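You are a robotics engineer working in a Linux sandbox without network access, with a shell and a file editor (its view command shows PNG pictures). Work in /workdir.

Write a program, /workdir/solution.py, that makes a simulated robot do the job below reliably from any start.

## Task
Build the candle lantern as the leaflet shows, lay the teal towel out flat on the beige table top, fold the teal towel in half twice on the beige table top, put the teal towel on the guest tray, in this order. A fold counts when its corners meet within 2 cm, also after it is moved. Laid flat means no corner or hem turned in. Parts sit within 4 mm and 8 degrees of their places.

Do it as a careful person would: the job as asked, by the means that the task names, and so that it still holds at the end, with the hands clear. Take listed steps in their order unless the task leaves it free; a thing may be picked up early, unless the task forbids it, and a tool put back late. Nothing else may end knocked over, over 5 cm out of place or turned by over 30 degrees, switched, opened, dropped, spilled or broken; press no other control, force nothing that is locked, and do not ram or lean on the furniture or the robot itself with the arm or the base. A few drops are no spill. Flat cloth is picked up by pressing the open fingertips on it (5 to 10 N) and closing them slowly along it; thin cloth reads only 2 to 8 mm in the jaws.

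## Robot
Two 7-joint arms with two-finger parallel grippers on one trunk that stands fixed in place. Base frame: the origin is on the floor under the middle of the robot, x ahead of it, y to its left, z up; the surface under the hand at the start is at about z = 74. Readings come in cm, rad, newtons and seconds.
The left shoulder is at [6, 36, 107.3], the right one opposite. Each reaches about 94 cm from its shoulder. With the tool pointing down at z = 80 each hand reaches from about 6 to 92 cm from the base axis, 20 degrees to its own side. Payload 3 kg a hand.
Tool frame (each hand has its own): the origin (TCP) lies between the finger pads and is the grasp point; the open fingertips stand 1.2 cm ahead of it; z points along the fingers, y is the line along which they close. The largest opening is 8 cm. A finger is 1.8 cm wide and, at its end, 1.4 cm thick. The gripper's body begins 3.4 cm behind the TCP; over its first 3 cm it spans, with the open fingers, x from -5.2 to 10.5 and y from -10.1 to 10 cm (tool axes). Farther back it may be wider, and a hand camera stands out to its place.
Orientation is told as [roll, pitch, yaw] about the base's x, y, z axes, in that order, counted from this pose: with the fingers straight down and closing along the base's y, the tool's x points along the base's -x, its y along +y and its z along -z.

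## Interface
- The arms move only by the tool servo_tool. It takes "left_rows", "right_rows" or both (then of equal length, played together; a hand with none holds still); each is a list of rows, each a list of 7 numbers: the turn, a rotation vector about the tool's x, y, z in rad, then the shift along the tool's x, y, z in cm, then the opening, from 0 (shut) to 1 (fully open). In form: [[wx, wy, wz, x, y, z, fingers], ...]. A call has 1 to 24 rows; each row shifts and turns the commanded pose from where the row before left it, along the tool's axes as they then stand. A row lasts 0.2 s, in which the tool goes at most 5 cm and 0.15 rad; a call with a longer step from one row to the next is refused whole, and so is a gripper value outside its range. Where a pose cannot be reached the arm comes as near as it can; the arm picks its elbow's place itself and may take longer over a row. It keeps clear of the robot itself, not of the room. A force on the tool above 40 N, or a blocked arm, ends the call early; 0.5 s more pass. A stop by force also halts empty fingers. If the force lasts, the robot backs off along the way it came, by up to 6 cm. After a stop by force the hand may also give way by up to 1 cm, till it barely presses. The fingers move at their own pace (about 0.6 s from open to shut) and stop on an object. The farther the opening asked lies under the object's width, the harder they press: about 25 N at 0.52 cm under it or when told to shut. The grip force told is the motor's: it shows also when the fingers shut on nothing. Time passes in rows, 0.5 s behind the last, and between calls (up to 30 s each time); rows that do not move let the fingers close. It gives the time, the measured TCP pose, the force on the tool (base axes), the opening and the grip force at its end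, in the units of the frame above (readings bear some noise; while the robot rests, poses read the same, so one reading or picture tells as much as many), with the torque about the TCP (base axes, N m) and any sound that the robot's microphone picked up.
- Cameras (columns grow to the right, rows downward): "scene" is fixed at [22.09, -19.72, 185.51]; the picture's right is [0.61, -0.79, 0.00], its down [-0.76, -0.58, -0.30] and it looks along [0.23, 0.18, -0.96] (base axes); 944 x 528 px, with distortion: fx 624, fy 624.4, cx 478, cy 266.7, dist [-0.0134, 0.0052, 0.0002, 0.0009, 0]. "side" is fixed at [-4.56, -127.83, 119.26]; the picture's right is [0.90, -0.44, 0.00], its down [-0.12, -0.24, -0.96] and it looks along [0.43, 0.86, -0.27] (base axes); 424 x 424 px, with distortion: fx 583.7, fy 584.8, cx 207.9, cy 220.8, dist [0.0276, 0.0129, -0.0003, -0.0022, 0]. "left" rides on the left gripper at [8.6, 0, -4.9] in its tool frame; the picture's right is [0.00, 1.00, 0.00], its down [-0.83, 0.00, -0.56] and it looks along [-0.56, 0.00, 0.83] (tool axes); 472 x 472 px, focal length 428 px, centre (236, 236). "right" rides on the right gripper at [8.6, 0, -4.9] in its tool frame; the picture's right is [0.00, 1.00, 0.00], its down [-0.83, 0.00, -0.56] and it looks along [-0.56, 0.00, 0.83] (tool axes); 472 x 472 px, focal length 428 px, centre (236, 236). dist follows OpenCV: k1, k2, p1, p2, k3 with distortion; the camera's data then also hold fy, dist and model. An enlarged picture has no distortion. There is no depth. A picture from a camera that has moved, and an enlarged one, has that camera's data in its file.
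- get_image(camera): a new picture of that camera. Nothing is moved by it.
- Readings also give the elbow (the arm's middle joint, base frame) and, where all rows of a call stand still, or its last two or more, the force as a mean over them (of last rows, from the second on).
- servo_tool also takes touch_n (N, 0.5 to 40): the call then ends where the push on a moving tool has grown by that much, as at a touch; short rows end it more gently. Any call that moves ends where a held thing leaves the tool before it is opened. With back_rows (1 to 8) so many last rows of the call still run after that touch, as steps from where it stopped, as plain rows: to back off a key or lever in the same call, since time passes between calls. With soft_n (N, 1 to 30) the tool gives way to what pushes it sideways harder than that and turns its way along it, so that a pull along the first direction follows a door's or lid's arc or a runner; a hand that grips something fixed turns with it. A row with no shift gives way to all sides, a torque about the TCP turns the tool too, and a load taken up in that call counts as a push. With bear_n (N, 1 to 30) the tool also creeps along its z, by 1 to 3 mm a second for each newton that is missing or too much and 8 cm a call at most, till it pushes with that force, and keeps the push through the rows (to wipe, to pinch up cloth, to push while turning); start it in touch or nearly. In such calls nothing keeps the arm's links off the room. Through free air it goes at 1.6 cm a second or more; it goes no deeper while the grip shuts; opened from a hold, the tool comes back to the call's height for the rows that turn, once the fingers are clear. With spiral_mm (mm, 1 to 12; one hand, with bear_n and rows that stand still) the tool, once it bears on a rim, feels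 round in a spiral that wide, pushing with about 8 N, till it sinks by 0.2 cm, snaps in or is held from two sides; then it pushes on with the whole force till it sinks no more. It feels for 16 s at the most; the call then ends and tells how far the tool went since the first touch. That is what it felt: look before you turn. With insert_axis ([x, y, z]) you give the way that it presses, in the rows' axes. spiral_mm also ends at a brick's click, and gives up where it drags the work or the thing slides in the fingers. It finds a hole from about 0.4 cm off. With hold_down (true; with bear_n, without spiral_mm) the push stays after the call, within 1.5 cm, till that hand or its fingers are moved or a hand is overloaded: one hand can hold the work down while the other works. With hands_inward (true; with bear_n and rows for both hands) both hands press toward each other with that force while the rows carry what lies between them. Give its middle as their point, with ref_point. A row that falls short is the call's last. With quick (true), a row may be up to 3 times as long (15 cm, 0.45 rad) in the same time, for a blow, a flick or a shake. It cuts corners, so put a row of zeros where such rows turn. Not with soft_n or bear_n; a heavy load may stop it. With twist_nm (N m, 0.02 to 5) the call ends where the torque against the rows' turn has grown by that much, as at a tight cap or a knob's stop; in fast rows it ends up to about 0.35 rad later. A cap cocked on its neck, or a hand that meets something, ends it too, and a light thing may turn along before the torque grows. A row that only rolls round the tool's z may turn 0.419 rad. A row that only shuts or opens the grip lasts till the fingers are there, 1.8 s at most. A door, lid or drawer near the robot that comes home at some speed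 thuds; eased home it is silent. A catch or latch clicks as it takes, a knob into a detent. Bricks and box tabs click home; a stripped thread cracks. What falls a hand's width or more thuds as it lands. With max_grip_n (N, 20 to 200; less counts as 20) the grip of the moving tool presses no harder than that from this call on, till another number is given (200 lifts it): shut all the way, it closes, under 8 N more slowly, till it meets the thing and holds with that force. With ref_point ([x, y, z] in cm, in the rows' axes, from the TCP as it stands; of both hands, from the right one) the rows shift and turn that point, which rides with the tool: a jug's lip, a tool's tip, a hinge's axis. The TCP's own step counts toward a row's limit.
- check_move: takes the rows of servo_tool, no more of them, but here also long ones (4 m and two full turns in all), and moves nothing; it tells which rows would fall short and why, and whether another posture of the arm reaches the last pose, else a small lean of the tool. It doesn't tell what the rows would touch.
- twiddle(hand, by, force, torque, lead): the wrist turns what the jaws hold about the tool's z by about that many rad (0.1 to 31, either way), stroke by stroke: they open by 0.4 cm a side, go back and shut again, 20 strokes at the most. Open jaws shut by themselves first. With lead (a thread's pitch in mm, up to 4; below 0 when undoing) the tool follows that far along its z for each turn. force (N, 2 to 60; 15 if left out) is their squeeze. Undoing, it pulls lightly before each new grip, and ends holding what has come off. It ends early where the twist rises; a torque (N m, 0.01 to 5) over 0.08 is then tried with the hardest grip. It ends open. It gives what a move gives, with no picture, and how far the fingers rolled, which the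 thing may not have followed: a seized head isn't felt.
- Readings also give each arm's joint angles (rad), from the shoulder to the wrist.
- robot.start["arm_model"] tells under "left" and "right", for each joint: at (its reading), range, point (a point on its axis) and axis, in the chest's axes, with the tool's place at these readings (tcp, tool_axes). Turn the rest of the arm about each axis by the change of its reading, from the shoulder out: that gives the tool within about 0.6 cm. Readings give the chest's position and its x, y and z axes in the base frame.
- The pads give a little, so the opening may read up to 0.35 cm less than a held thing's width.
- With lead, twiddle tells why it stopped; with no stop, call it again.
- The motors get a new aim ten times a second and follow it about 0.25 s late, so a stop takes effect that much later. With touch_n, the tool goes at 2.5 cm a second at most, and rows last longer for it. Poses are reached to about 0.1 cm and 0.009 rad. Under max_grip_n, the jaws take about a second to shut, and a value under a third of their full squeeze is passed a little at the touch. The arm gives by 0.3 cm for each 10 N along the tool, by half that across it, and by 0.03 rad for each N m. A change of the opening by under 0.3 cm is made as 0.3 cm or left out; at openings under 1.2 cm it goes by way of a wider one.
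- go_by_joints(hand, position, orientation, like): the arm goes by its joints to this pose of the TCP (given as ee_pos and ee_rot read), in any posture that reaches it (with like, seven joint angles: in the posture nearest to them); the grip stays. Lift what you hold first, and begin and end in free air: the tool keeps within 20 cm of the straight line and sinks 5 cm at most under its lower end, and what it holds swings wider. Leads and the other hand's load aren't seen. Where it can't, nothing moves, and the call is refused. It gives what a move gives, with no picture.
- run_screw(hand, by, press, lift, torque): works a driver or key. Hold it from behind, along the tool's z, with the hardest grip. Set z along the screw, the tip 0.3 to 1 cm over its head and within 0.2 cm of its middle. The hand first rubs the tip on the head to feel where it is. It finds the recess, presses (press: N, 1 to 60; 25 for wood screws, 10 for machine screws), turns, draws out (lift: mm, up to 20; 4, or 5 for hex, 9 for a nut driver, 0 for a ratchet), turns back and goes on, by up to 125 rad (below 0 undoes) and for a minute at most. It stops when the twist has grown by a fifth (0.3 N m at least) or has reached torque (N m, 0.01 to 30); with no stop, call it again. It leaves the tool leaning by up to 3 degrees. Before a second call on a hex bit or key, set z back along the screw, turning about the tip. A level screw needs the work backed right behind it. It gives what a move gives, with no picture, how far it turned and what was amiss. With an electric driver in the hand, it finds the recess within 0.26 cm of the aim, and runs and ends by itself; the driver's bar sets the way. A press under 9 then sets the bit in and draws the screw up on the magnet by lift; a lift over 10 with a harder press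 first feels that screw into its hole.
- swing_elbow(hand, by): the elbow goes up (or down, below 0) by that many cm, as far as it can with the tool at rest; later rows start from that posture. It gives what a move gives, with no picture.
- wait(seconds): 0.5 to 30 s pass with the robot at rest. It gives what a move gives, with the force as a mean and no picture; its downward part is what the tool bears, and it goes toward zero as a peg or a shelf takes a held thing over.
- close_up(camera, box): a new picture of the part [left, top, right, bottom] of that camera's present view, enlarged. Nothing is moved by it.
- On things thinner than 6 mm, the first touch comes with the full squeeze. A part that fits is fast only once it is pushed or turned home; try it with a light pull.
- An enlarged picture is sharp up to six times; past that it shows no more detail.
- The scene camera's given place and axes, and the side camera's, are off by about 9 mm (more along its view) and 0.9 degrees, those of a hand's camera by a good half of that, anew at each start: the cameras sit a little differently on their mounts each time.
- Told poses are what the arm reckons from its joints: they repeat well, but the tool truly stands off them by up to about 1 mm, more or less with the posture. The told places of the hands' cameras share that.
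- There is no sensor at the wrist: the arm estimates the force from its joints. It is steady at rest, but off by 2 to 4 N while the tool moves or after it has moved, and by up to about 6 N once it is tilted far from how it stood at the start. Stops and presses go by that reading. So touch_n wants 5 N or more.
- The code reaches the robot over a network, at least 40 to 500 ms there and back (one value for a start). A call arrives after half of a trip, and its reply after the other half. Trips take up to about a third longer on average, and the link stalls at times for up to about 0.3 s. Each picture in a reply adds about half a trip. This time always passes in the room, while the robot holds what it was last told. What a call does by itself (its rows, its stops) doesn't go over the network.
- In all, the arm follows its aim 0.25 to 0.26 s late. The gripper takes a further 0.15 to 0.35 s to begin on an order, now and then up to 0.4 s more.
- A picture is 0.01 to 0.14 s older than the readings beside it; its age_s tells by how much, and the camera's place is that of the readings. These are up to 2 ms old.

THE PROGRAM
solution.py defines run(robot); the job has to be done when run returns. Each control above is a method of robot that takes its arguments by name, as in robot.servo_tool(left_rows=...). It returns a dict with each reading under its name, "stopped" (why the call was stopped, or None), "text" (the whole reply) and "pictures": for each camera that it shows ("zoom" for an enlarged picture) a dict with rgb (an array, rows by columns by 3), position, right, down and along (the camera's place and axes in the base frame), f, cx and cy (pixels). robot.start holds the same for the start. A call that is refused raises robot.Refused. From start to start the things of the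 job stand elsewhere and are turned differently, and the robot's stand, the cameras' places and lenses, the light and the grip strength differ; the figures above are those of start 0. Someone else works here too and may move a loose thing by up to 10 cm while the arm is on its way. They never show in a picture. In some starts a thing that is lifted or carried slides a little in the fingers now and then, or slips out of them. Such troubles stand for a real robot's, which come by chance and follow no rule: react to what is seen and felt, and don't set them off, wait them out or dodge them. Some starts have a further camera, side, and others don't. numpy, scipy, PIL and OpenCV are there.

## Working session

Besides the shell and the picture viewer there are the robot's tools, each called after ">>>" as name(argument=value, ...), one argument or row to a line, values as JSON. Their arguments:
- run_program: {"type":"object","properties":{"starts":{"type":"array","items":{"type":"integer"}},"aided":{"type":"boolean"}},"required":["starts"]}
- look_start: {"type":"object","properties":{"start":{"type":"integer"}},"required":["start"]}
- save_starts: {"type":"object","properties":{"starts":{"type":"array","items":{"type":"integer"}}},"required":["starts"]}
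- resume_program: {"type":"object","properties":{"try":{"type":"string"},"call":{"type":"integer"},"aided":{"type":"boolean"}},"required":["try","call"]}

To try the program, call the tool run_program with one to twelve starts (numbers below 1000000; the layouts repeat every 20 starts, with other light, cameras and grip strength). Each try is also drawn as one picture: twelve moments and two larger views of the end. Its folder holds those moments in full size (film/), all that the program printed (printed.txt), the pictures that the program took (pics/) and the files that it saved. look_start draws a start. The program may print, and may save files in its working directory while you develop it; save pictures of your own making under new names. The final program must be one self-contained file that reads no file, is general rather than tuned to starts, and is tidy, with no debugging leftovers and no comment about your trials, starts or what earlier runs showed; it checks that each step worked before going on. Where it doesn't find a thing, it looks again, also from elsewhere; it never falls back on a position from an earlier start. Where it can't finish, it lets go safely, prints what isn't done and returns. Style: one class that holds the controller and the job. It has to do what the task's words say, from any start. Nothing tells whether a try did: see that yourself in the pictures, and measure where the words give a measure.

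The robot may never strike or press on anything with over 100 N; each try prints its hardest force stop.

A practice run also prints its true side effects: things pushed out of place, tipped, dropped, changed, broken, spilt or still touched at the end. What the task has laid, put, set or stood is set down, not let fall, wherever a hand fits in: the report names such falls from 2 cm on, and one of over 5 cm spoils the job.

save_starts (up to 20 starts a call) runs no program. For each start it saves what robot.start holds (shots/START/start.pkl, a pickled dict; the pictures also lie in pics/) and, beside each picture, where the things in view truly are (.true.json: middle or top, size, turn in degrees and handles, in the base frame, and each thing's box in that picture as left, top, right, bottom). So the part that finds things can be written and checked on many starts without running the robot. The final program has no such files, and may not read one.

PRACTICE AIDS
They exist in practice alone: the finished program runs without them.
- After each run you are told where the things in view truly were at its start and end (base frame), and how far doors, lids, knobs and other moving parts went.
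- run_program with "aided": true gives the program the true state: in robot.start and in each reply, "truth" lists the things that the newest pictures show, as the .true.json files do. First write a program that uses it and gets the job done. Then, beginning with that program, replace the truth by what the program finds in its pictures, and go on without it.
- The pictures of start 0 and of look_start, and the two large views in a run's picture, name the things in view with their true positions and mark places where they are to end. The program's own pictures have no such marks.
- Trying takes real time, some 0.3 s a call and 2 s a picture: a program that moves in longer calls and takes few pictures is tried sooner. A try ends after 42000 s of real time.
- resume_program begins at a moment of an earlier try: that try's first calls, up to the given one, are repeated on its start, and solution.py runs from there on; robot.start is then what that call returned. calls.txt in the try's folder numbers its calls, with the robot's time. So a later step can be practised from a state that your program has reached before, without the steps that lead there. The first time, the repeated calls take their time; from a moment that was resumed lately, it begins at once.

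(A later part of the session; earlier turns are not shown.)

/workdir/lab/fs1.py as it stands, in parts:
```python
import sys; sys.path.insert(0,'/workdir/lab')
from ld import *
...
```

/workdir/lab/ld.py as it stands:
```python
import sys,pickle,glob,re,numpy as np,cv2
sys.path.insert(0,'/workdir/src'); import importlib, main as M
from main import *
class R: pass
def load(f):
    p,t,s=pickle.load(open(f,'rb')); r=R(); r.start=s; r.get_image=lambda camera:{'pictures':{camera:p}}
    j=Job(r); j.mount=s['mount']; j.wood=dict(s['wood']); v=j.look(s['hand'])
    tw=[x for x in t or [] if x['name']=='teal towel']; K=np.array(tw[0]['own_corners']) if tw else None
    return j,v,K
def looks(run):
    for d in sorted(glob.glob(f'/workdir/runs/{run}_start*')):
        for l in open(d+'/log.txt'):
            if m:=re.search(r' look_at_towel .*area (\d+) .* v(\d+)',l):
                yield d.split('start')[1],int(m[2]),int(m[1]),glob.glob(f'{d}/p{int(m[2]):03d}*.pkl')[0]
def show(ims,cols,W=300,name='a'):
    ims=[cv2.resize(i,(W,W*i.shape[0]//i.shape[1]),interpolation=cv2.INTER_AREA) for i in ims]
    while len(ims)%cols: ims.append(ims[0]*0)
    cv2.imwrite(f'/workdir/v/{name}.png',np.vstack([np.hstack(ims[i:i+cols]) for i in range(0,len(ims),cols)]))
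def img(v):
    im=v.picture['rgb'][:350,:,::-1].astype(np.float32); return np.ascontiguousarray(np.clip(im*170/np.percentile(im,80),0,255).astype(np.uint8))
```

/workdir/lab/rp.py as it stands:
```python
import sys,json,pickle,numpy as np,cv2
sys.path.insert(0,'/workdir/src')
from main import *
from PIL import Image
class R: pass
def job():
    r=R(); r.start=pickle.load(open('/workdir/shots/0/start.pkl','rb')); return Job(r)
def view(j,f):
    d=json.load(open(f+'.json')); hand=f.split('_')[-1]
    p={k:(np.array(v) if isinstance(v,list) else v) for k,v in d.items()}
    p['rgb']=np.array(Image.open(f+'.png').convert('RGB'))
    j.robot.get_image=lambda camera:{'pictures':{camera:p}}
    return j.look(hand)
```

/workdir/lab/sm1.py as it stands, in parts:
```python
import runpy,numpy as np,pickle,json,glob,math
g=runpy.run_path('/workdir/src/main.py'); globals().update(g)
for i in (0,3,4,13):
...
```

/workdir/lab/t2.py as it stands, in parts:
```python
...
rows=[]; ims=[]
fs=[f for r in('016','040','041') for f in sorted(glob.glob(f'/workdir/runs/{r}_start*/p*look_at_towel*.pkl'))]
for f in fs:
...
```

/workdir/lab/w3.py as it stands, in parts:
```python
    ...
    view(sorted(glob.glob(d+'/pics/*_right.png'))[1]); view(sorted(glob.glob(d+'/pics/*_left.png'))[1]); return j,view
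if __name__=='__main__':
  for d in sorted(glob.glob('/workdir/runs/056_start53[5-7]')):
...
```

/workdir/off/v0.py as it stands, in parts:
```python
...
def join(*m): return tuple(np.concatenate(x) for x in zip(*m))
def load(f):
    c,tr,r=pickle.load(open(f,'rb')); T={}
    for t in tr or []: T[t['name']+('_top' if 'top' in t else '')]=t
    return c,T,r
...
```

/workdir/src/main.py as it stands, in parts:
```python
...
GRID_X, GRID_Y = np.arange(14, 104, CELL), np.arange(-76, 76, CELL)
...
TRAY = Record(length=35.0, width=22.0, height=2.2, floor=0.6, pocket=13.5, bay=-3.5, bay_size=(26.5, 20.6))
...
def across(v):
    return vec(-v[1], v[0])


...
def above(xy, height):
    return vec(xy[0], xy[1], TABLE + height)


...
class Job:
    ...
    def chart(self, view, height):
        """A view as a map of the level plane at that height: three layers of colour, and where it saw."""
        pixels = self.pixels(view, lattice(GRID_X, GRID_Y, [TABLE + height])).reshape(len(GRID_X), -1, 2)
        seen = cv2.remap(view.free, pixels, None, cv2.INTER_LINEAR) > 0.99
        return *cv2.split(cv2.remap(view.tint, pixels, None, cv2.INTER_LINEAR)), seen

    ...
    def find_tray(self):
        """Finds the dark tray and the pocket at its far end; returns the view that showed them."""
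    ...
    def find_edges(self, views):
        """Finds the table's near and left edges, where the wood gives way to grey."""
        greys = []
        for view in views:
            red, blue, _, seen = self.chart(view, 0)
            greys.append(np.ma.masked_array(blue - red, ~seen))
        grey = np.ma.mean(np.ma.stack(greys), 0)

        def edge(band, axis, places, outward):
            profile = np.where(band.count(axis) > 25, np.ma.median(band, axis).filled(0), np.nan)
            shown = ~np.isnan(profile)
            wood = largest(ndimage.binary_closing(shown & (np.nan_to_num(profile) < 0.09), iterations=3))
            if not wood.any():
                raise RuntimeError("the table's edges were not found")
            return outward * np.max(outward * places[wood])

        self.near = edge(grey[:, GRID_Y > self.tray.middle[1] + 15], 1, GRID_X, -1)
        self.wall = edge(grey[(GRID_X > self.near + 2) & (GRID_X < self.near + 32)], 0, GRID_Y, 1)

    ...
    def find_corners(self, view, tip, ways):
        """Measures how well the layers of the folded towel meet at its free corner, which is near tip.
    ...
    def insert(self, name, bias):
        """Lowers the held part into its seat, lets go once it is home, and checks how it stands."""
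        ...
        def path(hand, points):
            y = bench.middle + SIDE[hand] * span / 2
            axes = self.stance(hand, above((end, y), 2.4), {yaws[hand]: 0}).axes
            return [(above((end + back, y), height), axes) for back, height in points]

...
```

View /tmp/m.png

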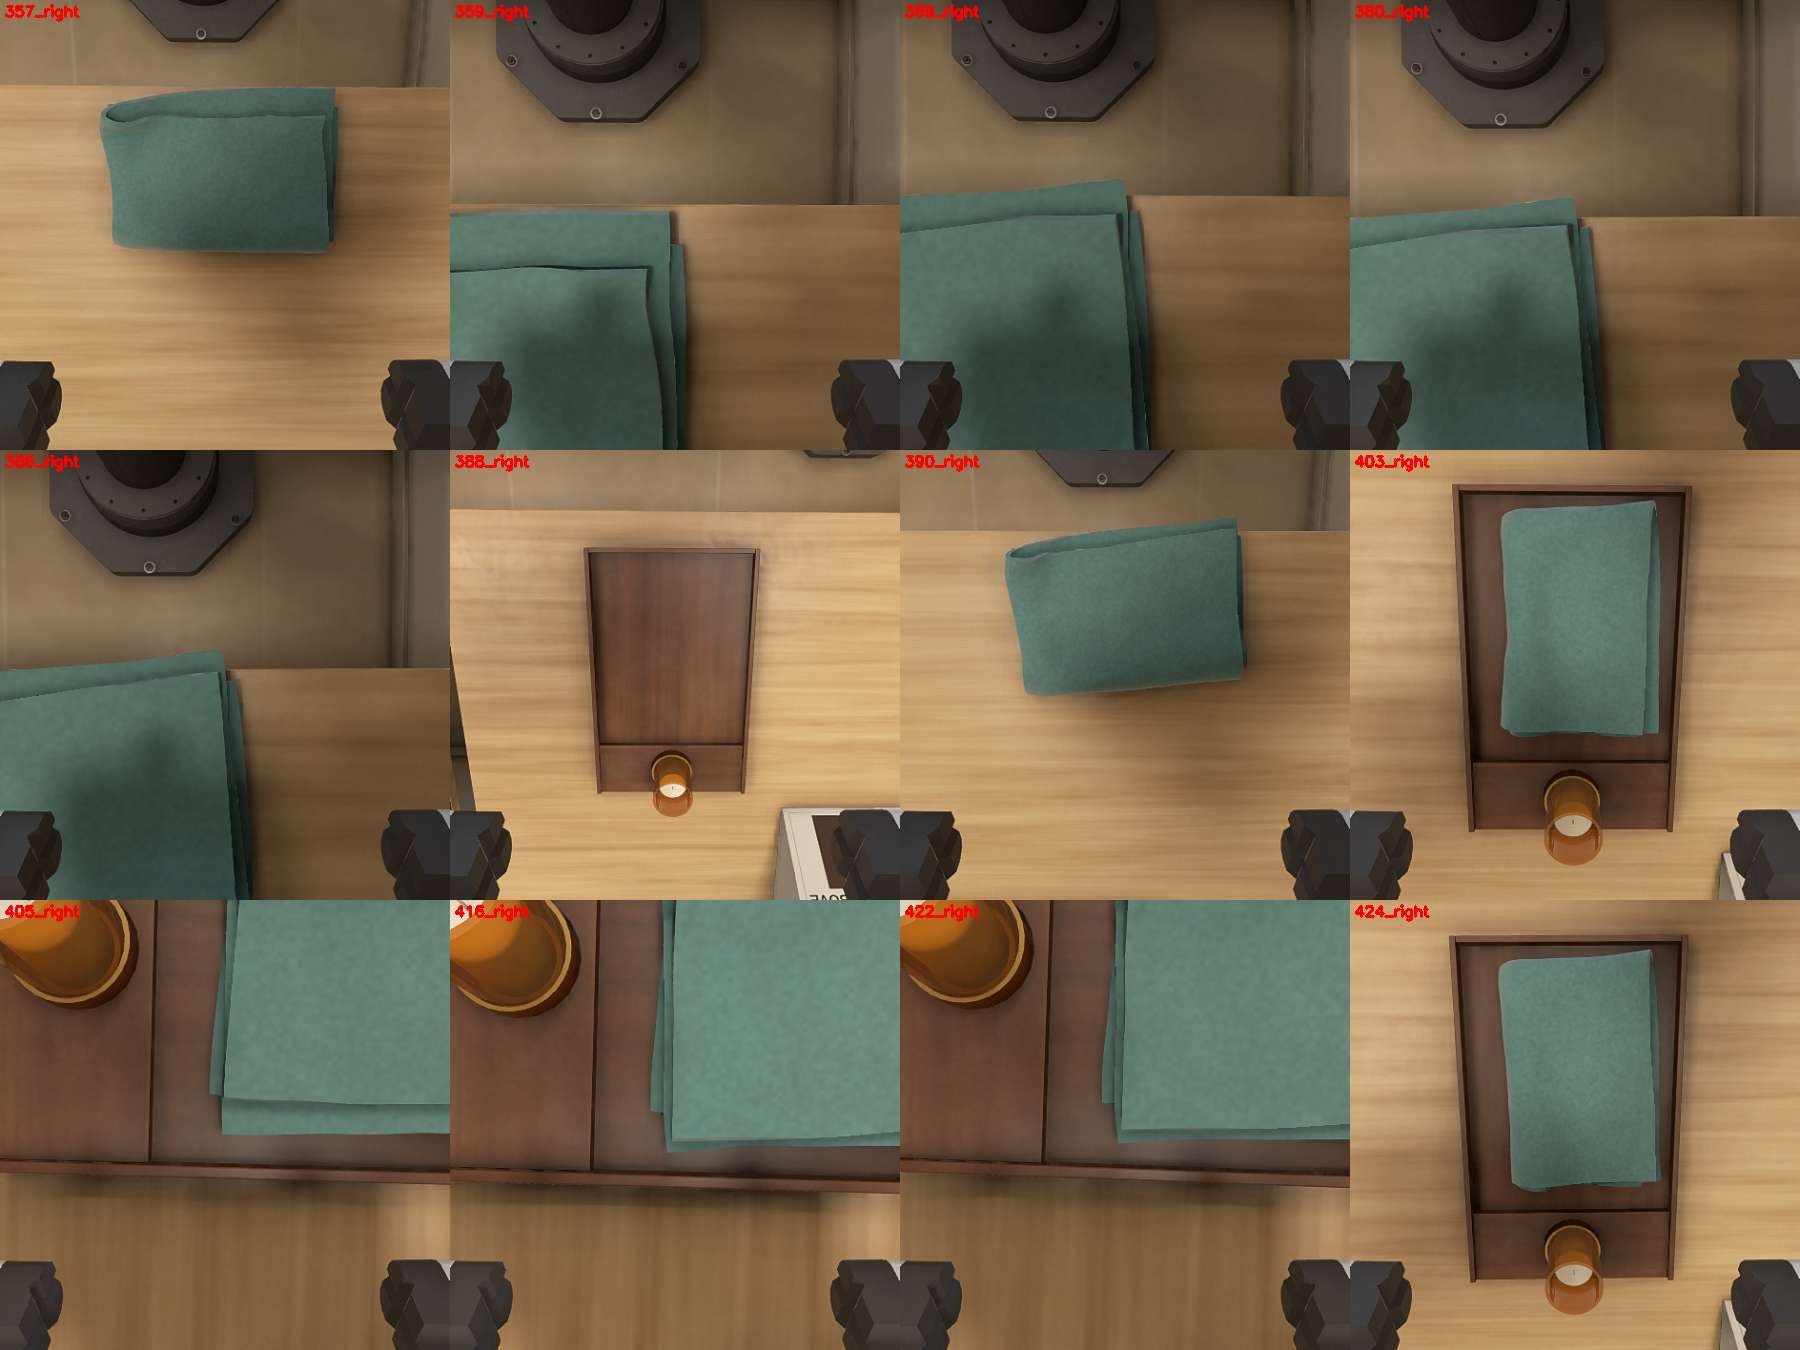

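```bash
cd /workdir; ls lab; cat dev/spy.py; ls runs | cut -c1-3 | uniq -c | tail -22; grep -h "look_at_corners\|find_corners" runs/046_start169/log.txt | head -8; ls runs/046_start169 | head -8
```

```text
S.pkl
c1.py
c2.py
c3.py
c4.py
c5.py
dz.py
fp.py
fs1.py
g1.py
h1.py
heap.pkl
k1.py
k10.pkl
k10.py
k2.py
k3.py
k4.py
k5.py
k6.py
k7.py
k8.py
k9.py
ld.py
m1.py
m2.py
meas.pkl
p1.py
rp.py
s1.py
s2.py
sc.py
sm1.py
t1.py
t2.py
t3.py
t4.py
tips.pkl
w1.py
w2.py
w3.py
w4.py
wd.py
y1.py
y2.py
y3.py
z1.py


# ---------------- development logging ----------------
import sys as _sys, pickle as _pickle, traceback as _tb, time as _time
_CAP=620
def _f(x,n=2):
    if isinstance(x,(float,np.floating)): return f'{x:.{n}f}'
    if isinstance(x,np.ndarray): return '['+' '.join(_f(float(v),n) for v in x.ravel())+']' if x.size<=8 else '#'
    if isinstance(x,Record):
        if hasattr(x,'picture'): return f'v{x.n}'
        if hasattr(x,'area'): return f'towel(area {x.area:.0f} {x.box.length:.1f}x{x.box.width:.1f} at {_f(x.box.middle,1)} ax {_f(x.box.axis)} {"" if x.whole else "CUT "}tips '+' '.join(f'{_f(t.point,0)}{t.angle:.0f}' for t in x.tips[:7])+')'
        return '('+' '.join(f'{k}={_f(v,n)}' for k,v in vars(x).items() if k not in('axes','grips','tips','view'))+')'
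    if isinstance(x,dict): return '{'+' '.join(f'{str(k)[:3]}:{_f(v,n)}' for k,v in x.items())+'}'
    if isinstance(x,(list,tuple)): return '('+' '.join(_f(v,n) for v in x[:8])+')'
    return str(x)
class _Spy:
    def __init__(s,r):
        s.r=r; s.start=r.start; s.Refused=r.Refused; s.truth={}; s.n=0; s.calls=0; s.take(r.start); s.stack=[]; s.job=None; s.arm=open('arm.txt','w')
    def take(s,x):
        for t in x.get('truth') or []: s.truth[t['name']+('_top' if 'top' in t else '')]=t
    def __getattr__(s,name):
        def call(**k):
            if s.job.state['t']>_CAP: raise TimeoutError('cap')
            s.calls+=1; x=getattr(s.r,name)(**k); s.take(x)
            if 'left_elbow' in x: print(s.calls,x['t'],s.stack[-1:],*[x[h+q] for h in HANDS for q in('_ee_pos','_elbow','_wrist_force','_finger_gap')],x['left_joint angles'],file=s.arm,flush=True)
            if name=='get_image':
                s.n+=1; p=dict(x['pictures'][k['camera']]); tag=s.stack[-2] if len(s.stack)>1 else 'x'
                _pickle.dump((p,x.get('truth'),{**{a:b for a,b in s.job.state.items() if a not in('pictures','truth','arm_model')},'hand':k['camera'],'mount':dict(s.job.mount),'wood':dict(s.job.wood)}),open(f'p{s.n:03d}_{tag}_{k["camera"][0]}.pkl','wb'))
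            elif x.get('stopped') and 'as was asked' not in x['stopped']: print(f'   !! #{s.calls} {x["stopped"][:110]}')
            return x
        return call
def _tw(spy):
    t=spy.truth.get('teal towel',{}); K=np.array(t.get('own_corners') or [])
    if not len(K): return ''
    return ' '.join(_f(k-[0,0,74],1) for k in K)+f" open {t.get('lies_open')}"
def _wrap(name,truth=None,pose=False):
    fn=getattr(Job,name)
    def w(self,*a,**k):
        spy=self.robot; spy.stack.append(name); out='?'
        try:
            r=fn(self,*a,**k); out=_f(r); 
            if name=='look': r.n=spy.n
            return r
        except RuntimeError as e: out='RAISED '+str(e)[:60]; raise
        finally:
            spy.stack.pop()
            if name!='look':
                st=self.state; ex=truth(self,spy,*a) if truth else ''
                if pose: ex+=' | '+' '.join(f"{h[0].upper()}{_f(np.array(st[h+'_ee_pos']),1)} g{st[h+'_finger_gap']} f{_f(np.array(st[h+'_wrist_force']),0)}" for h in HANDS if self.at(h)[2]<110 or self.held[h])
                print(f"{st['t']:.0f}s #{spy.calls} {' '*len(spy.stack)}{name} {' '.join(_f(x,1) for x in a if isinstance(x,(str,float)) or hasattr(x,'picture'))} -> {out} {ex}",flush=True)
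    setattr(Job,name,w)
_N={'cup':'brass candle cup','candle':'votive candle','chimney':'amber glass chimney'}
def _tp(spy,n):
    t=spy.truth.get(_N.get(n,n)); return f"T{t['centre']} tilt {t.get('tilt')} yaw {t.get('yaw')}" if t else ''
_fl=Job.look
def _look(self,hand):
    spy=self.robot; spy.stack.append('look'); v=_fl(self,hand); spy.stack.pop(); v.n=spy.n; return v
Job.look=_look
_wrap('find_tray',lambda j,s:_f(j.tray)+_tp(s,'guest tray'))
_wrap('find_edges',lambda j,s,v:f"near {j.near:.1f} wall {j.wall:.1f} T{s.truth.get('beige table top_top',{}).get('top')}")
_wrap('find_leaflet',lambda j,s,*v:_f(j.leaflet)+_tp(s,'leaflet'))
_wrap('find_parts',lambda j,s,n,v:' '.join(_tp(s,k).split(' tilt')[0] for k in n))
_wrap('calibrate',lambda j,s,h,*a:_f(j.mount[h],3))
_wrap('foot_offset'); _wrap('sight_ring'); _wrap('search'); _wrap('free_spot'); _wrap('part_views'); _wrap('survey')
_wrap('pick',lambda j,s,h,n:_tp(s,n),True); _wrap('set_down',None,True); _wrap('insert',lambda j,s,n,b:_tp(s,n)+_tp(s,'guest tray'),True)
_wrap('look_at_towel',lambda j,s,*a:f'v{s.n} T '+_tw(s)); _wrap('pinch',lambda j,s,*a:_tw(s),True); _wrap('take_tip'); _wrap('stretch',None,True); _wrap('spread',lambda j,s,*a:_tw(s),True); _wrap('turn_out',lambda j,s,*a:_tw(s),True); _wrap('release',lambda j,s,*a:_tw(s),True); _wrap('raise_elbow',lambda j,s:str(j.state['left_elbow']))
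for _n in('trail','long_edge','lies_flat','spread_by_diagonal','spread_by_edge','first_fold','second_fold','put_on_tray','let_go','seated'): _wrap(_n)
_fg=Job.fingers
def _fingers(self,hands,op,**o):
    p=self.at('right').copy(); r=_fg(self,hands,op,**o)
    if 'spiral_mm' in o: print('   SPIRAL from',_f(p),'by',_f(self.at('right')-p))
    return r
Job.fingers=_fingers
_mv=Job.move
def _move(self,paths,*a,**o):
    r=_mv(self,paths,*a,**o)
    for h,p in paths.items():
        g=[w[0] for w in p if len(w) and w[0] is not None]
        if g and 'touch_n' not in o and np.linalg.norm(g[-1]-self.at(h))>1: print('   SHORT',h,self.robot.stack[-1:],_f(g[-1],1),_f(self.at(h),1),self.state[h+'_joint angles'])
    if self.state['left_elbow'][1]>(self.wall or 60)-9: print('   ELBOW',self.state['left_elbow'])
    return r
Job.move=_move
_LAY={61.33:0,64.05:1,62.8:2,56.39:3,51.23:4,55.45:5,56.58:6,61.77:7,47.97:8,50.57:9,60.44:10,56.5:11,63.5:12,52.71:13,64.25:14,55.01:15,53.52:16,52.31:17,56.28:18,60.8:19}
def _layout(j): return _LAY.get(j.robot.start['left_ee_pos'][0],-1)
def _job(j): j.run()
def run(robot):
    out=_sys.stdout; _sys.stdout=open('log.txt','w'); spy=_Spy(robot); j=spy.job=Job(spy); t0=_time.time()
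    try: _job(j)
    except Exception: _tb.print_exc(file=_sys.stdout)
    print('END',j.state['t'],'real',int(_time.time()-t0)); _sys.stdout.close(); _sys.stdout=out
      1 037
      1 038
      1 039
     12 040
     12 041
     12 042
     12 043
     12 044
     12 045
     12 046
     12 047
     12 048
     12 049
     12 050
     12 056
     12 057
      1 058
      1 059
      1 060
      1 061
      1 062
     12 063
arm.txt
calls.txt
film.png
log.txt
p001_find_tray_r.pkl
p002_survey_l.pkl
p003_part_views_l.pkl
p004_part_views_l.pkl
```

```bash
cd /workdir; cat > lab/edges.py <<'E'
import sys,glob,os,json; sys.path.insert(0,'/workdir/lab')
from rp import *
from multiprocessing import Pool
def true_edges(start):
    for f in glob.glob(f'/workdir/shots/{start%20}/pics/*scene*.true.json'):
        t=json.load(open(f)); t=t if isinstance(t,list) else t.get('things',t)
        for x in t:
            if 'tray' in x['name']: return x
def one(d):
    fs=sorted(glob.glob(d+'/pics/*.png'),key=lambda f:int(os.path.basename(f).split('_')[0]))
    fs=[f[:-4] for f in fs if not os.path.basename(f).startswith('000')]
    j=job(); out=[d.split('/')[-1]]
    try:
        k=0
        while fs[k].endswith('right'): k+=1
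        v=view(j,fs[k-1]); j.views_from=lambda h,p:[v]; j.find_tray()
        out.append('tray %.1f %.1f'%tuple(j.tray.middle))
        t=j.tray.middle+(13-34,34.5+64)
        f=view(j,fs[k])
        if 'left' not in j.dazzled:
            j.find_edges([f]); out.append('first %+.1f %+.1f'%(j.near-t[0],j.wall-t[1]))
        else: out.append('dazzled')
        j.find_edges([view(j,x) for x in fs[k+1:k+5]]); out.append('then %+.1f %+.1f'%(j.near-t[0],j.wall-t[1]))
        if max(abs(j.near-t[0]),abs(j.wall-t[1]))>2: out.append('<<<')
    except Exception as e: out.append(repr(e))
    return ' '.join(out)
if __name__=='__main__':
    ds=[d for r in sys.argv[1:] for d in sorted(glob.glob(f'/workdir/runs/{r}_start*'))]
    with Pool(6) as p: print('\n'.join(p.map(one,ds)))
E
nproc; time python3 lab/edges.py 046 047 050 056 057 063
```

```text
2
046_start160 IndexError('list index out of range')
046_start162 IndexError('list index out of range')
046_start166 IndexError('list index out of range')
046_start168 IndexError('list index out of range')
046_start169 IndexError('list index out of range')
046_start170 IndexError('list index out of range')
046_start172 IndexError('list index out of range')
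046_start175 IndexError('list index out of range')
046_start178 IndexError('list index out of range')
046_start179 IndexError('list index out of range')
046_start199 IndexError('list index out of range')
046_start277 IndexError('list index out of range')
047_start301 IndexError('list index out of range')
047_start303 IndexError('list index out of range')
047_start304 IndexError('list index out of range')
047_start305 IndexError('list index out of range')
047_start307 IndexError('list index out of range')
047_start309 IndexError('list index out of range')
047_start311 IndexError('list index out of range')
047_start313 IndexError('list index out of range')
047_start314 IndexError('list index out of range')
047_start315 IndexError('list index out of range')
047_start316 IndexError('list index out of range')
047_start317 IndexError('list index out of range')
050_start500 tray 51.2 -48.3 first -2.8 +1.0 then -2.8 +1.0 <<<
050_start502 tray 45.1 -38.5 first -5.5 -1.2 then -1.1 +1.0
050_start504 tray 45.4 -33.0 first -5.2 -6.7 then -1.0 +0.1
050_start506 tray 60.7 -37.8 first -2.5 -1.5 then -2.5 +0.1 <<<
050_start508 tray 44.0 -33.1 first -4.6 -6.8 then +0.0 +0.2
050_start509 tray 54.9 -42.4 first -1.1 +0.5 then -0.9 +0.5
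050_start510 tray 55.2 -48.0 first -1.6 +0.9 then -1.4 +0.9
050_start512 tray 55.4 -38.7 first -0.6 -0.4 then -0.4 +1.0
050_start513 tray 64.5 -33.9 first -2.9 -5.0 then -1.5 +1.0
050_start515 tray 59.6 -33.2 dazzled ValueError('need at least one array to stack')
050_start518 tray 60.4 -48.8 first -1.0 +1.5 then -0.8 +1.5
050_start519 tray 50.4 -43.4 first -1.4 +1.1 then -1.2 +1.1
056_start515 tray 59.6 -33.2 dazzled then +11.0 +0.5 <<<
056_start521 tray 50.1 -43.9 first -1.5 +1.2 then -1.3 +1.2
056_start523 tray 59.8 -43.9 first -0.6 +1.4 then -0.6 +1.4
056_start525 tray 59.6 -38.9 first -1.0 +0.0 then -0.8 +2.2 <<<
056_start527 tray 55.4 -38.3 first -1.0 -0.8 then -1.0 +1.8
056_start528 tray 44.9 -33.3 first -5.3 -6.2 then -0.7 +1.0
056_start531 tray 55.4 -33.4 first -0.8 -5.9 then -0.8 +0.5
056_start532 tray 54.4 -38.8 first -0.4 -0.3 then -0.4 +1.7
056_start534 tray 63.6 -48.2 first -0.6 +0.5 then +1.4 +0.5
056_start535 tray 59.9 -33.9 first -1.1 -5.2 then -0.9 +0.6
056_start536 tray 55.0 -37.9 first -0.8 -1.4 then -0.8 -0.4
056_start537 tray 55.0 -33.7 first -0.4 -5.6 then -0.2 +1.0
057_start515 tray 59.6 -33.2 dazzled then -1.0 +0.3
057_start528 tray 44.9 -33.3 first -5.5 -6.6 then -0.9 +0.6
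057_start540 tray 50.2 -49.1 first +0.4 +1.8 then +0.4 +1.6
057_start542 tray 44.4 -39.0 first -4.2 -0.7 then -0.0 +1.5
057_start544 tray 45.7 -32.6 first -6.1 -7.3 then -1.5 -0.3
057_start546 tray 60.1 -38.7 first -1.1 -0.4 then -0.9 +0.6
057_start548 tray 45.1 -34.0 first -5.3 -5.3 then -0.7 +2.3 <<<
057_start549 tray 55.0 -43.2 first -0.6 -0.3 then -0.4 -0.3
057_start550 tray 55.2 -48.6 first -0.6 +2.3 then -0.6 +2.3 <<<
057_start553 tray 65.4 -33.7 first -2.6 -5.6 then -0.8 +0.0
057_start558 tray 60.1 -48.2 first -1.7 +1.9 then -1.7 +1.7
057_start559 tray 50.5 -42.5 first -0.7 -0.4 then -0.7 -0.4
063_start561 tray 50.5 -43.6 first -1.9 +0.9 then -1.7 +0.9
063_start563 tray 59.6 -44.0 first +0.0 +1.1 then +22.8 +1.3 <<<
063_start564 tray 45.6 -33.5 first -6.0 -6.2 then -1.4 +1.0
063_start565 tray 60.7 -39.2 first -1.7 -0.1 then -1.7 +1.5
063_start567 tray 54.8 -39.2 first -0.8 -0.1 then -0.8 +1.3
063_start568 tray 45.3 -33.5 first -4.7 -6.4 then -0.3 +0.6
063_start571 tray 54.5 -33.1 first -0.9 -6.2 then -0.9 +0.2
063_start572 tray 54.9 -38.7 first -1.1 -0.2 then -1.1 +1.8
063_start574 tray 64.9 -49.0 first -2.7 +1.9 then -1.3 +2.1 <<<
063_start576 tray 55.1 -38.4 first -0.5 -0.7 then -0.3 +0.5
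063_start577 tray 55.3 -33.5 first -1.7 -5.8 then -1.7 +1.4
063_start579 tray 50.7 -43.7 first -2.1 +1.2 then -1.9 +1.0
real	0m17.055s
user	0m32.154s
sys	0m1.163s
```

```bash
cd /workdir; python3 lab/edges.py 050 056 057 063 > /tmp/e_old.txt; python3 - <<'E'
s=open('src/main.py').read()
old='''        """Finds the table's near and left edges, where the wood gives way to grey."""
        greys = []
        for view in views:
            red, blue, _, seen = self.chart(view, 0)
            greys.append(np.ma.masked_array(blue - red, ~seen))
'''
new='''        """Finds the table's near and left edges, where the wood gives way to grey. Glare pales the wood,
        so what is bright does not count as grey; and the table reaches at least as far as the tray."""
        greys = []
        for view in views:
            red, blue, light, seen = self.chart(view, 0)
            greys.append(np.ma.masked_array((blue - red) * (light < 0.1), ~seen))
'''
assert old in s; s=s.replace(old,new)
old='''        self.near = edge(grey[:, GRID_Y > self.tray.middle[1] + 15], 1, GRID_X, -1)
'''
new='''        self.near = min(edge(grey[:, GRID_Y > self.tray.middle[1] + 15], 1, GRID_X, -1),
                        self.tray.middle[0] - TRAY.length / 2)
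'''
assert old in s; s=s.replace(old,new)
open('src/main.py','w').write(s)
E
python3 lab/edges.py 050 056 057 063 > /tmp/e_new.txt; diff /tmp/e_old.txt /tmp/e_new.txt; cat lab/k10.py | head -50; grep -h "corners" runs/046_start169/log.txt | head -5; ls runs/046_start169 | grep -i corner
```

```text
13c13
< 056_start515 tray 59.6 -33.2 dazzled then +11.0 +0.5 <<<
---
> 056_start515 tray 59.6 -33.2 dazzled then +3.5 +0.5 <<<
38c38
< 063_start563 tray 59.6 -44.0 first +0.0 +1.1 then +22.8 +1.3 <<<
---
> 063_start563 tray 59.6 -44.0 first +0.0 +1.1 then +0.4 +1.1
from ld import *
import glob,json,sys,pickle
rows=[]
for run in sys.argv[1:]:
  for d in sorted(glob.glob(f'/workdir/runs/{run}_start*')):
    try: lines=open(d+'/log.txt').read().split('\n')
    except: continue
    O=None;u=None
    recs=[json.loads(l[5:]) for l in lines if l.startswith('DATA')]
    meas=[r for r in recs if r['tag']=='meas']
    for r in meas:
        for dv,kind in((-1,'pre'),(1,'post'),(2,'post')):
            f=glob.glob(f"{d}/p{r['v']+dv:03d}_look_at_towel_r.pkl")
            if not f: continue
            if dv==2 and r['floor']: continue
            if dv==1 and not r['floor']: continue
            j,v,K=load(f[0]); t=j.find_towel(v)
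            if not t or not t.whole or t.box.length>26: continue
            u=np.array(r['u']); ax=t.box.axis*np.sign(t.box.axis@across(u))
            L=np.array(r['K'])[r['O']][:,:2]; rel=(L-L[0])@u
            try: w=[math.dist(*j.crossing(t,ax,a)) for a in(9,8,6,0,-8)]
            except RuntimeError: continue
            over=max(rel[:2])-min(rel[2:]); over1=-min(rel[1:])
            rows.append((run,d[-3:],kind,r['floor'],over1,over,t.box.width,*w,rel[3],r['spread']))
            print(run,d[-3:],kind,r['floor'],' '.join(f'{x:.1f}' for x in rows[-1][4:]),flush=True)
pickle.dump(rows,open('k10.pkl','wb'))
The folded towel's corners meet within 1.4 cm.
The folded towel's corners meet within 1.2 cm.
```

```bash
cd /workdir; grep -h '^DATA' runs/049_*/log.txt | grep meas | head -3; for r in 044 045 046 048 049; do echo $r $(grep -h '^DATA' runs/${r}_*/log.txt | grep -c '"meas"'); done; cat dev/b6.py; cat lab/k9.py | head -40
```

```text
044 29
045 100
046 69
048 266
049 0
import os, json
_CAP=2200; _REAL=9000; _T0=_time.time()
_O=[0,1,2,3]
_pl=Job.play
def _play(j,*a,**k):
    if _time.time()-_T0>_REAL: raise TimeoutError('real cap')
    return _pl(j,*a,**k)
Job.play=_play
def _K(j): return np.array(j.robot.truth.get('teal towel',{}).get('own_corners',np.zeros((4,3))))-[0,0,74]
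def _L(j): return _K(j)[_O]
def _rec(j,tag,**k): print('DATA',json.dumps(dict(tag=tag,t=j.state['t'],v=j.robot.n,K=_K(j).round(2).tolist(),O=[int(o) for o in _O],top=round(j.robot.truth.get('teal towel',{}).get('top_z',74)-74,2),**k)),flush=True)
for _n in('square_up','fallen_spots'): _wrap(_n)
_wrap('fit_fallen',lambda j,s,v,n,*a:_tp(s,n)); _wrap('stand_up',lambda j,s,n,*a:_tp(s,n),True); _wrap('grasp',lambda j,s,h,n,*a:_tp(s,n)+str(j.state[h+'_ee_rot'])+str(j.state[h+'_joint angles']),True)
def _after(name,fn):
    old=getattr(Job,name)
    def w(j,*a,**k): return fn(j,old,*a,**k)
    setattr(Job,name,w)
def _ff(j,old,towel):
    K=_K(j); o=np.argsort(K[:,1]); b=sorted(o[:2],key=lambda i:K[i,0]); t=sorted(o[2:],key=lambda i:K[i,0]); _O[:]=[b[0],t[0],t[1],b[1]]
    _rec(j,'flat',psi=-.035,near=.38,far=.33)
    try: return old(j,towel)
    finally: _rec(j,'half')
_after('first_fold',_ff)
def _ch(j,old,hands,*a):
    if j.robot.stack[-1:]==['first_fold']: _rec(j,'hang')
    return old(j,hands,*a)
_after('check_hold',_ch)
_B=[0,0]
def _pi(j,old,*a,**k):
    r=old(j,*a,**k); _B[:]=_L(j),j.gap('right'); return r
_after('pinch',_pi)
def _tg(j,old,c,ways,floor):
    A=_L(j); old(j,c,ways,floor)
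    _rec(j,'tug',skim=0,g=_B[1],floor=floor,u=ways[0].round(3).tolist(),lag=c.lag.round(2).tolist(),A=A.round(2).tolist(),B=_B[0].round(2).tolist())
_after('tug',_tg)
def _lc(j,old,tip,ways,floor):
    c=old(j,tip,ways,floor); _rec(j,'meas',floor=floor,u=ways[0].round(3).tolist(),tip=tip.round(2).tolist(),outer=c.outer.round(2).tolist(),top4=c.top.round(2).tolist(),spread=round(c.spread,2)); return c
_after('look_at_corners',_lc)
def _job(j):
    j.run(); _rec(j,'done')
from ld import *
import json,inspect,textwrap
src=textwrap.dedent(inspect.getsource(Job.find_corners)).replace("return Record(outer","return Record(all=corners-outer,outer")
ns={}; exec(src,vars(M),ns); Job.find_corners=ns['find_corners']
out=[]
for d in sorted(glob.glob('/workdir/runs/04[45]_start*')):
    for l in open(d+'/log.txt'):
        if l.startswith('DATA') and '"meas"' in l:
            r=json.loads(l[5:]); L=np.array(r['K'])[r['O']][:,:2]; f=glob.glob(d+f"/p{r['v']:03d}_*")
            if 'tip' not in r or not f: continue
            j,v,_=load(f[0]); u=np.array(r['u']); ways=np.array([u,-across(u)])
            try: c=j.find_corners(v,above(r['tip'],r['floor']+2),ways)
            except RuntimeError: continue
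            D=max(np.linalg.norm(a-b) for a in L for b in L); P=np.vstack([c.all,[0,0]]); pw=max(np.linalg.norm(a-b) for a in P for b in P)
            out.append((d[-3:],r['v'],r['floor'],D,c.spread,pw,c.lag,c.all))
pickle.dump(out,open('meas.pkl','wb'))
A=np.array([o[2:6] for o in out])
for fl in (0,0.6):
    B=A[(A[:,0]==fl)&(A[:,2]<3)]
    for k,n in((2,'spread'),(3,'pair')): e=B[:,1]-B[:,k]; print(fl,n,len(B),e.mean().round(2),e.std().round(2),np.sort(e)[-5:].round(1),np.sort(e)[:3].round(1))
for o in out:
    if o[5]-o[4]>0.1 and o[4]<2.2: print(o[:3],np.round(o[3:6],1),o[7].round(1).tolist())
```

```bash
cd /workdir/lab; cat > n1.py <<'E'
from ld import *
import json,inspect,textwrap
from multiprocessing import Pool
src=textwrap.dedent(inspect.getsource(Job.find_corners)).replace("return Record(outer","return Record(cloth=cloth,patch=patch,all=corners-outer,o=outer,outer")
ns={}; exec(src,vars(M),ns); Job.find_corners=ns['find_corners']
def one(d):
    out=[]
    for l in open(d+'/log.txt'):
        if l.startswith('DATA') and '"meas"' in l:
            r=json.loads(l[5:]); L=np.array(r['K'])[r['O']][:,:2]; f=glob.glob(d+f"/p{r['v']:03d}_*")
            if 'tip' not in r or not f: continue
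            j,v,_=load(f[0]); u=np.array(r['u']); ways=np.array([u,-across(u)])
            try: c=j.find_corners(v,above(r['tip'],r['floor']+2),ways)
            except (RuntimeError,ValueError): continue
            out.append(dict(run=d.split('/')[-1],v=r['v'],floor=r['floor'],L=(L-r['tip'])@ways.T,cloth=c.cloth,im=np.clip(np.exp(c.patch)-20,0,255).astype(np.uint8),o=c.o,lag=c.lag,spread=c.spread))
    return out
with Pool(2) as p: out=sum(p.map(one,sorted(glob.glob('/workdir/runs/04[4568]_start*'))),[])
pickle.dump(out,open('n1.pkl','wb')); print(len(out))
E
time python3 n1.py; cat > n2.py <<'E'
import pickle,numpy as np,itertools,math
R=pickle.load(open('n1.pkl','rb'))
for r in R:
    L=r['L']; r['d']={f'{a+1}{b+1}':math.dist(L[a],L[b]) for a,b in itertools.combinations(range(4),2)}; r['D']=max(r['d'].values())
ok=[r for r in R if r['spread']<1.95]
print(len(R),len(ok))
for r in ok:
    if r['D']>1.8: print(r['run'],r['v'],r['floor'],'spread %.1f D %.2f'%(r['spread'],r['D']),max(r['d'],key=r['d'].get),(r['L']-r['o']).round(1).tolist())
E
python3 n2.py
```

```text
464
464 235
044_start120 186 0 spread 1.9 D 2.73 23 [[1.5, 0.6], [-0.0, 2.5], [1.3, 0.1], [1.8, 1.4]]
044_start128 62 0 spread 1.8 D 1.88 34 [[0.6, 1.4], [0.4, 1.1], [0.0, 1.4], [1.7, 0.6]]
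044_start138 60 0.6 spread 1.9 D 2.00 34 [[1.5, -0.2], [0.7, 0.4], [-0.1, 0.2], [1.8, 0.3]]
045_start143 84 0 spread 1.9 D 2.41 24 [[0.6, 1.7], [0.0, 2.1], [-0.2, 0.9], [1.6, 0.3]]
045_start143 88 0.6 spread 1.8 D 2.62 24 [[0.3, 1.3], [0.0, 1.8], [0.3, 0.5], [2.0, 0.1]]
045_start145 62 0.6 spread 1.9 D 1.84 14 [[0.3, 1.4], [0.2, 0.4], [0.1, 0.2], [1.5, 0.0]]
045_start148 75 0 spread 1.9 D 2.04 34 [[1.2, 1.3], [1.2, 0.3], [0.1, 0.1], [2.1, 0.5]]
045_start148 78 0 spread 1.9 D 2.10 34 [[1.2, 1.2], [1.3, 0.2], [0.1, 0.2], [2.2, 0.3]]
045_start148 83 0.6 spread 1.9 D 2.00 34 [[0.8, 1.1], [0.6, 0.1], [-0.0, -0.1], [1.9, 0.1]]
045_start153 81 0.6 spread 1.7 D 1.88 24 [[0.6, 1.2], [0.1, 0.9], [0.1, 0.1], [1.8, 0.1]]
045_start156 71 0 spread 1.7 D 2.01 23 [[1.5, 1.0], [2.1, 0.3], [0.1, 0.0], [1.7, 0.1]]
045_start156 77 0.6 spread 1.9 D 1.92 34 [[0.6, 1.1], [1.2, 0.4], [-0.1, 0.1], [1.9, -0.0]]
045_start156 102 0.6 spread 1.8 D 1.92 23 [[1.5, 0.3], [1.8, -0.2], [0.0, 0.5], [1.5, 0.5]]
045_start156 103 0.6 spread 1.4 D 1.92 23 [[1.4, 0.4], [1.7, -0.2], [-0.1, 0.6], [1.1, 0.1]]
045_start156 104 0.6 spread 1.8 D 1.97 23 [[1.5, 0.4], [1.7, -0.1], [-0.0, 0.7], [1.1, 0.3]]
046_start162 58 0 spread 1.9 D 2.09 34 [[0.5, 1.3], [0.4, 0.4], [-0.0, 0.1], [2.0, 0.7]]
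046_start162 59 0 spread 1.8 D 1.87 34 [[0.5, 1.4], [0.5, 0.5], [-0.1, 0.3], [1.7, 0.8]]
046_start162 60 0 spread 1.9 D 2.02 34 [[0.5, 1.4], [0.5, 0.5], [-0.1, 0.3], [1.9, 0.6]]
046_start162 69 0.6 spread 1.7 D 1.93 14 [[-0.3, 1.0], [0.4, 0.7], [0.4, 0.3], [1.6, 0.6]]
046_start168 58 0 spread 1.8 D 1.80 34 [[1.1, 1.8], [0.9, 0.3], [0.1, 1.0], [1.9, 1.0]]
046_start168 64 0.6 spread 1.9 D 1.91 34 [[0.2, 1.1], [0.5, -0.0], [-0.0, 0.5], [1.9, 0.5]]
046_start169 62 0 spread 1.9 D 3.45 13 [[3.2, 1.4], [2.9, 0.8], [0.0, 0.0], [1.5, 1.1]]
046_start169 63 0 spread 1.4 D 3.45 13 [[3.1, 1.3], [2.7, 0.7], [-0.1, -0.0], [1.0, 0.8]]
046_start169 67 0.6 spread 1.9 D 3.45 23 [[2.5, 1.4], [3.6, 0.9], [0.3, -0.1], [1.8, 0.6]]
046_start169 68 0.6 spread 1.2 D 3.42 23 [[2.3, 1.3], [3.4, 0.8], [0.1, -0.1], [0.7, 0.4]]
046_start170 58 0.6 spread 1.9 D 1.96 34 [[0.6, 1.0], [0.4, 0.7], [-0.1, 0.4], [1.8, 1.0]]
046_start172 64 0.6 spread 1.9 D 2.12 34 [[0.9, 0.7], [1.0, -0.0], [0.3, -0.1], [2.3, 0.4]]
046_start172 65 0.6 spread 1.8 D 1.80 34 [[0.8, 0.7], [0.8, -0.0], [0.2, -0.0], [2.0, 0.3]]
046_start179 71 0.6 spread 1.8 D 1.97 14 [[0.0, 1.0], [0.6, -0.0], [-0.1, 0.1], [1.8, 0.2]]
046_start199 70 0.6 spread 1.9 D 2.10 34 [[0.9, 0.8], [0.9, 0.3], [0.2, 0.0], [2.3, 0.2]]
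048_start303 62 0 spread 1.8 D 2.92 13 [[2.1, 3.1], [0.6, 1.6], [-0.6, 2.0], [-0.1, 1.8]]
048_start303 101 0 spread 1.5 D 2.60 13 [[2.2, 1.7], [0.3, 1.0], [-0.4, 1.6], [0.6, 1.3]]
048_start303 109 0.6 spread 1.2 D 1.96 14 [[0.4, 2.3], [0.4, 1.4], [0.3, 1.3], [-0.0, 0.4]]
048_start304 59 0.6 spread 1.7 D 1.80 14 [[-0.1, 0.6], [0.1, 0.5], [-0.1, 0.0], [1.6, 0.2]]
048_start304 62 0.6 spread 1.0 D 2.02 13 [[1.8, 1.7], [1.8, 1.5], [-0.1, 0.9], [0.9, 1.1]]
048_start304 114 0 spread 1.9 D 1.84 34 [[1.0, 0.8], [0.8, -0.2], [-0.1, 0.2], [1.6, 0.9]]
048_start304 115 0 spread 1.9 D 1.89 34 [[0.9, 0.7], [0.7, -0.2], [-0.2, 0.2], [1.4, 1.3]]
048_start304 124 0.6 spread 0.9 D 3.92 13 [[3.5, 1.7], [3.5, 1.0], [-0.1, 0.3], [0.6, 0.7]]
048_start305 53 0 spread 1.4 D 2.63 13 [[1.9, 1.5], [2.0, 0.4], [-0.2, -0.0], [1.2, 1.1]]
048_start305 54 0 spread 1.3 D 2.56 13 [[1.9, 1.6], [2.1, 0.4], [-0.1, 0.0], [1.0, 0.9]]
048_start311 95 0.6 spread 1.7 D 1.98 14 [[0.4, 1.6], [0.5, 0.8], [0.1, 0.2], [1.9, 0.3]]
048_start311 96 0.6 spread 1.6 D 1.98 14 [[0.4, 1.6], [0.5, 0.7], [0.1, 0.2], [1.9, 0.3]]
048_start315 59 0 spread 1.9 D 1.93 34 [[1.0, 0.7], [0.7, -0.0], [0.0, -0.0], [1.9, 0.6]]
048_start317 97 0 spread 1.9 D 1.83 34 [[1.1, 0.6], [0.8, 0.1], [-0.1, 0.4], [1.7, 0.8]]
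048_start317 98 0 spread 1.9 D 1.83 34 [[1.1, 0.6], [0.8, 0.1], [-0.1, 0.4], [1.7, 0.8]]
048_start317 134 0 spread 1.8 D 1.87 34 [[0.6, 1.6], [0.7, 0.4], [-0.0, 0.9], [1.8, 1.4]]
048_start317 139 0.6 spread 1.6 D 1.90 34 [[0.4, 1.2], [0.3, -0.0], [-0.1, 0.1], [1.8, 0.4]]
048_start320 60 0 spread 1.7 D 2.02 23 [[2.1, 0.9], [2.2, -0.0], [0.3, 0.7], [2.1, 1.0]]
048_start320 65 0.6 spread 1.8 D 1.87 34 [[1.5, 1.0], [1.5, 0.1], [-0.0, 0.6], [1.8, 0.8]]
048_start320 113 0 spread 1.5 D 3.30 13 [[2.9, 2.8], [0.5, 0.7], [0.2, 0.8], [1.4, 1.0]]
048_start320 114 0 spread 1.4 D 3.33 13 [[2.9, 2.8], [0.6, 0.7], [0.2, 1.0], [1.5, 1.0]]
048_start322 82 0.6 spread 1.8 D 1.92 34 [[0.5, 0.9], [0.4, -0.2], [0.0, 0.1], [1.9, 0.5]]
048_start322 83 0.6 spread 1.7 D 1.91 34 [[0.4, 0.9], [0.4, -0.3], [-0.0, 0.1], [1.8, 0.4]]
048_start329 89 0 spread 1.9 D 1.98 14 [[0.0, 2.3], [0.3, 1.4], [-0.1, 1.1], [1.5, 1.0]]
048_start329 90 0 spread 1.8 D 1.91 14 [[0.1, 2.3], [0.4, 1.5], [-0.1, 1.2], [1.5, 1.0]]
048_start329 94 0.6 spread 1.9 D 2.30 14 [[0.2, 1.5], [0.5, 0.6], [0.1, 0.2], [2.1, 0.2]]
048_start329 96 0.6 spread 1.8 D 1.84 14 [[0.2, 1.5], [0.4, 0.7], [0.1, 0.1], [1.4, 0.1]]
048_start329 139 0 spread 1.8 D 2.01 13 [[1.9, 0.9], [1.4, 0.4], [-0.1, 1.0], [1.5, 1.3]]
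048_start329 141 0 spread 1.6 D 3.42 14 [[3.2, 1.7], [2.0, 0.9], [0.6, 2.1], [-0.2, 1.9]]
048_start329 146 0.6 spread 1.1 D 2.00 13 [[2.3, 0.6], [2.1, -0.0], [0.3, 0.5], [1.2, 0.8]]
048_start332 68 0.6 spread 1.9 D 2.20 34 [[1.4, 0.7], [1.3, 0.1], [0.0, 0.6], [2.2, 0.6]]
048_start332 88 0 spread 1.9 D 2.00 34 [[1.1, 0.8], [1.0, 0.1], [-0.2, 0.8], [1.8, 0.7]]
048_start332 94 0.6 spread 1.9 D 2.01 34 [[1.0, 0.6], [1.0, 0.1], [-0.0, 0.6], [2.0, 0.6]]
048_start332 118 0 spread 1.9 D 1.84 23 [[1.4, 2.2], [1.3, 1.4], [-0.4, 2.1], [1.4, 1.8]]
real	0m6.080s
user	0m10.101s
sys	0m0.446s
```

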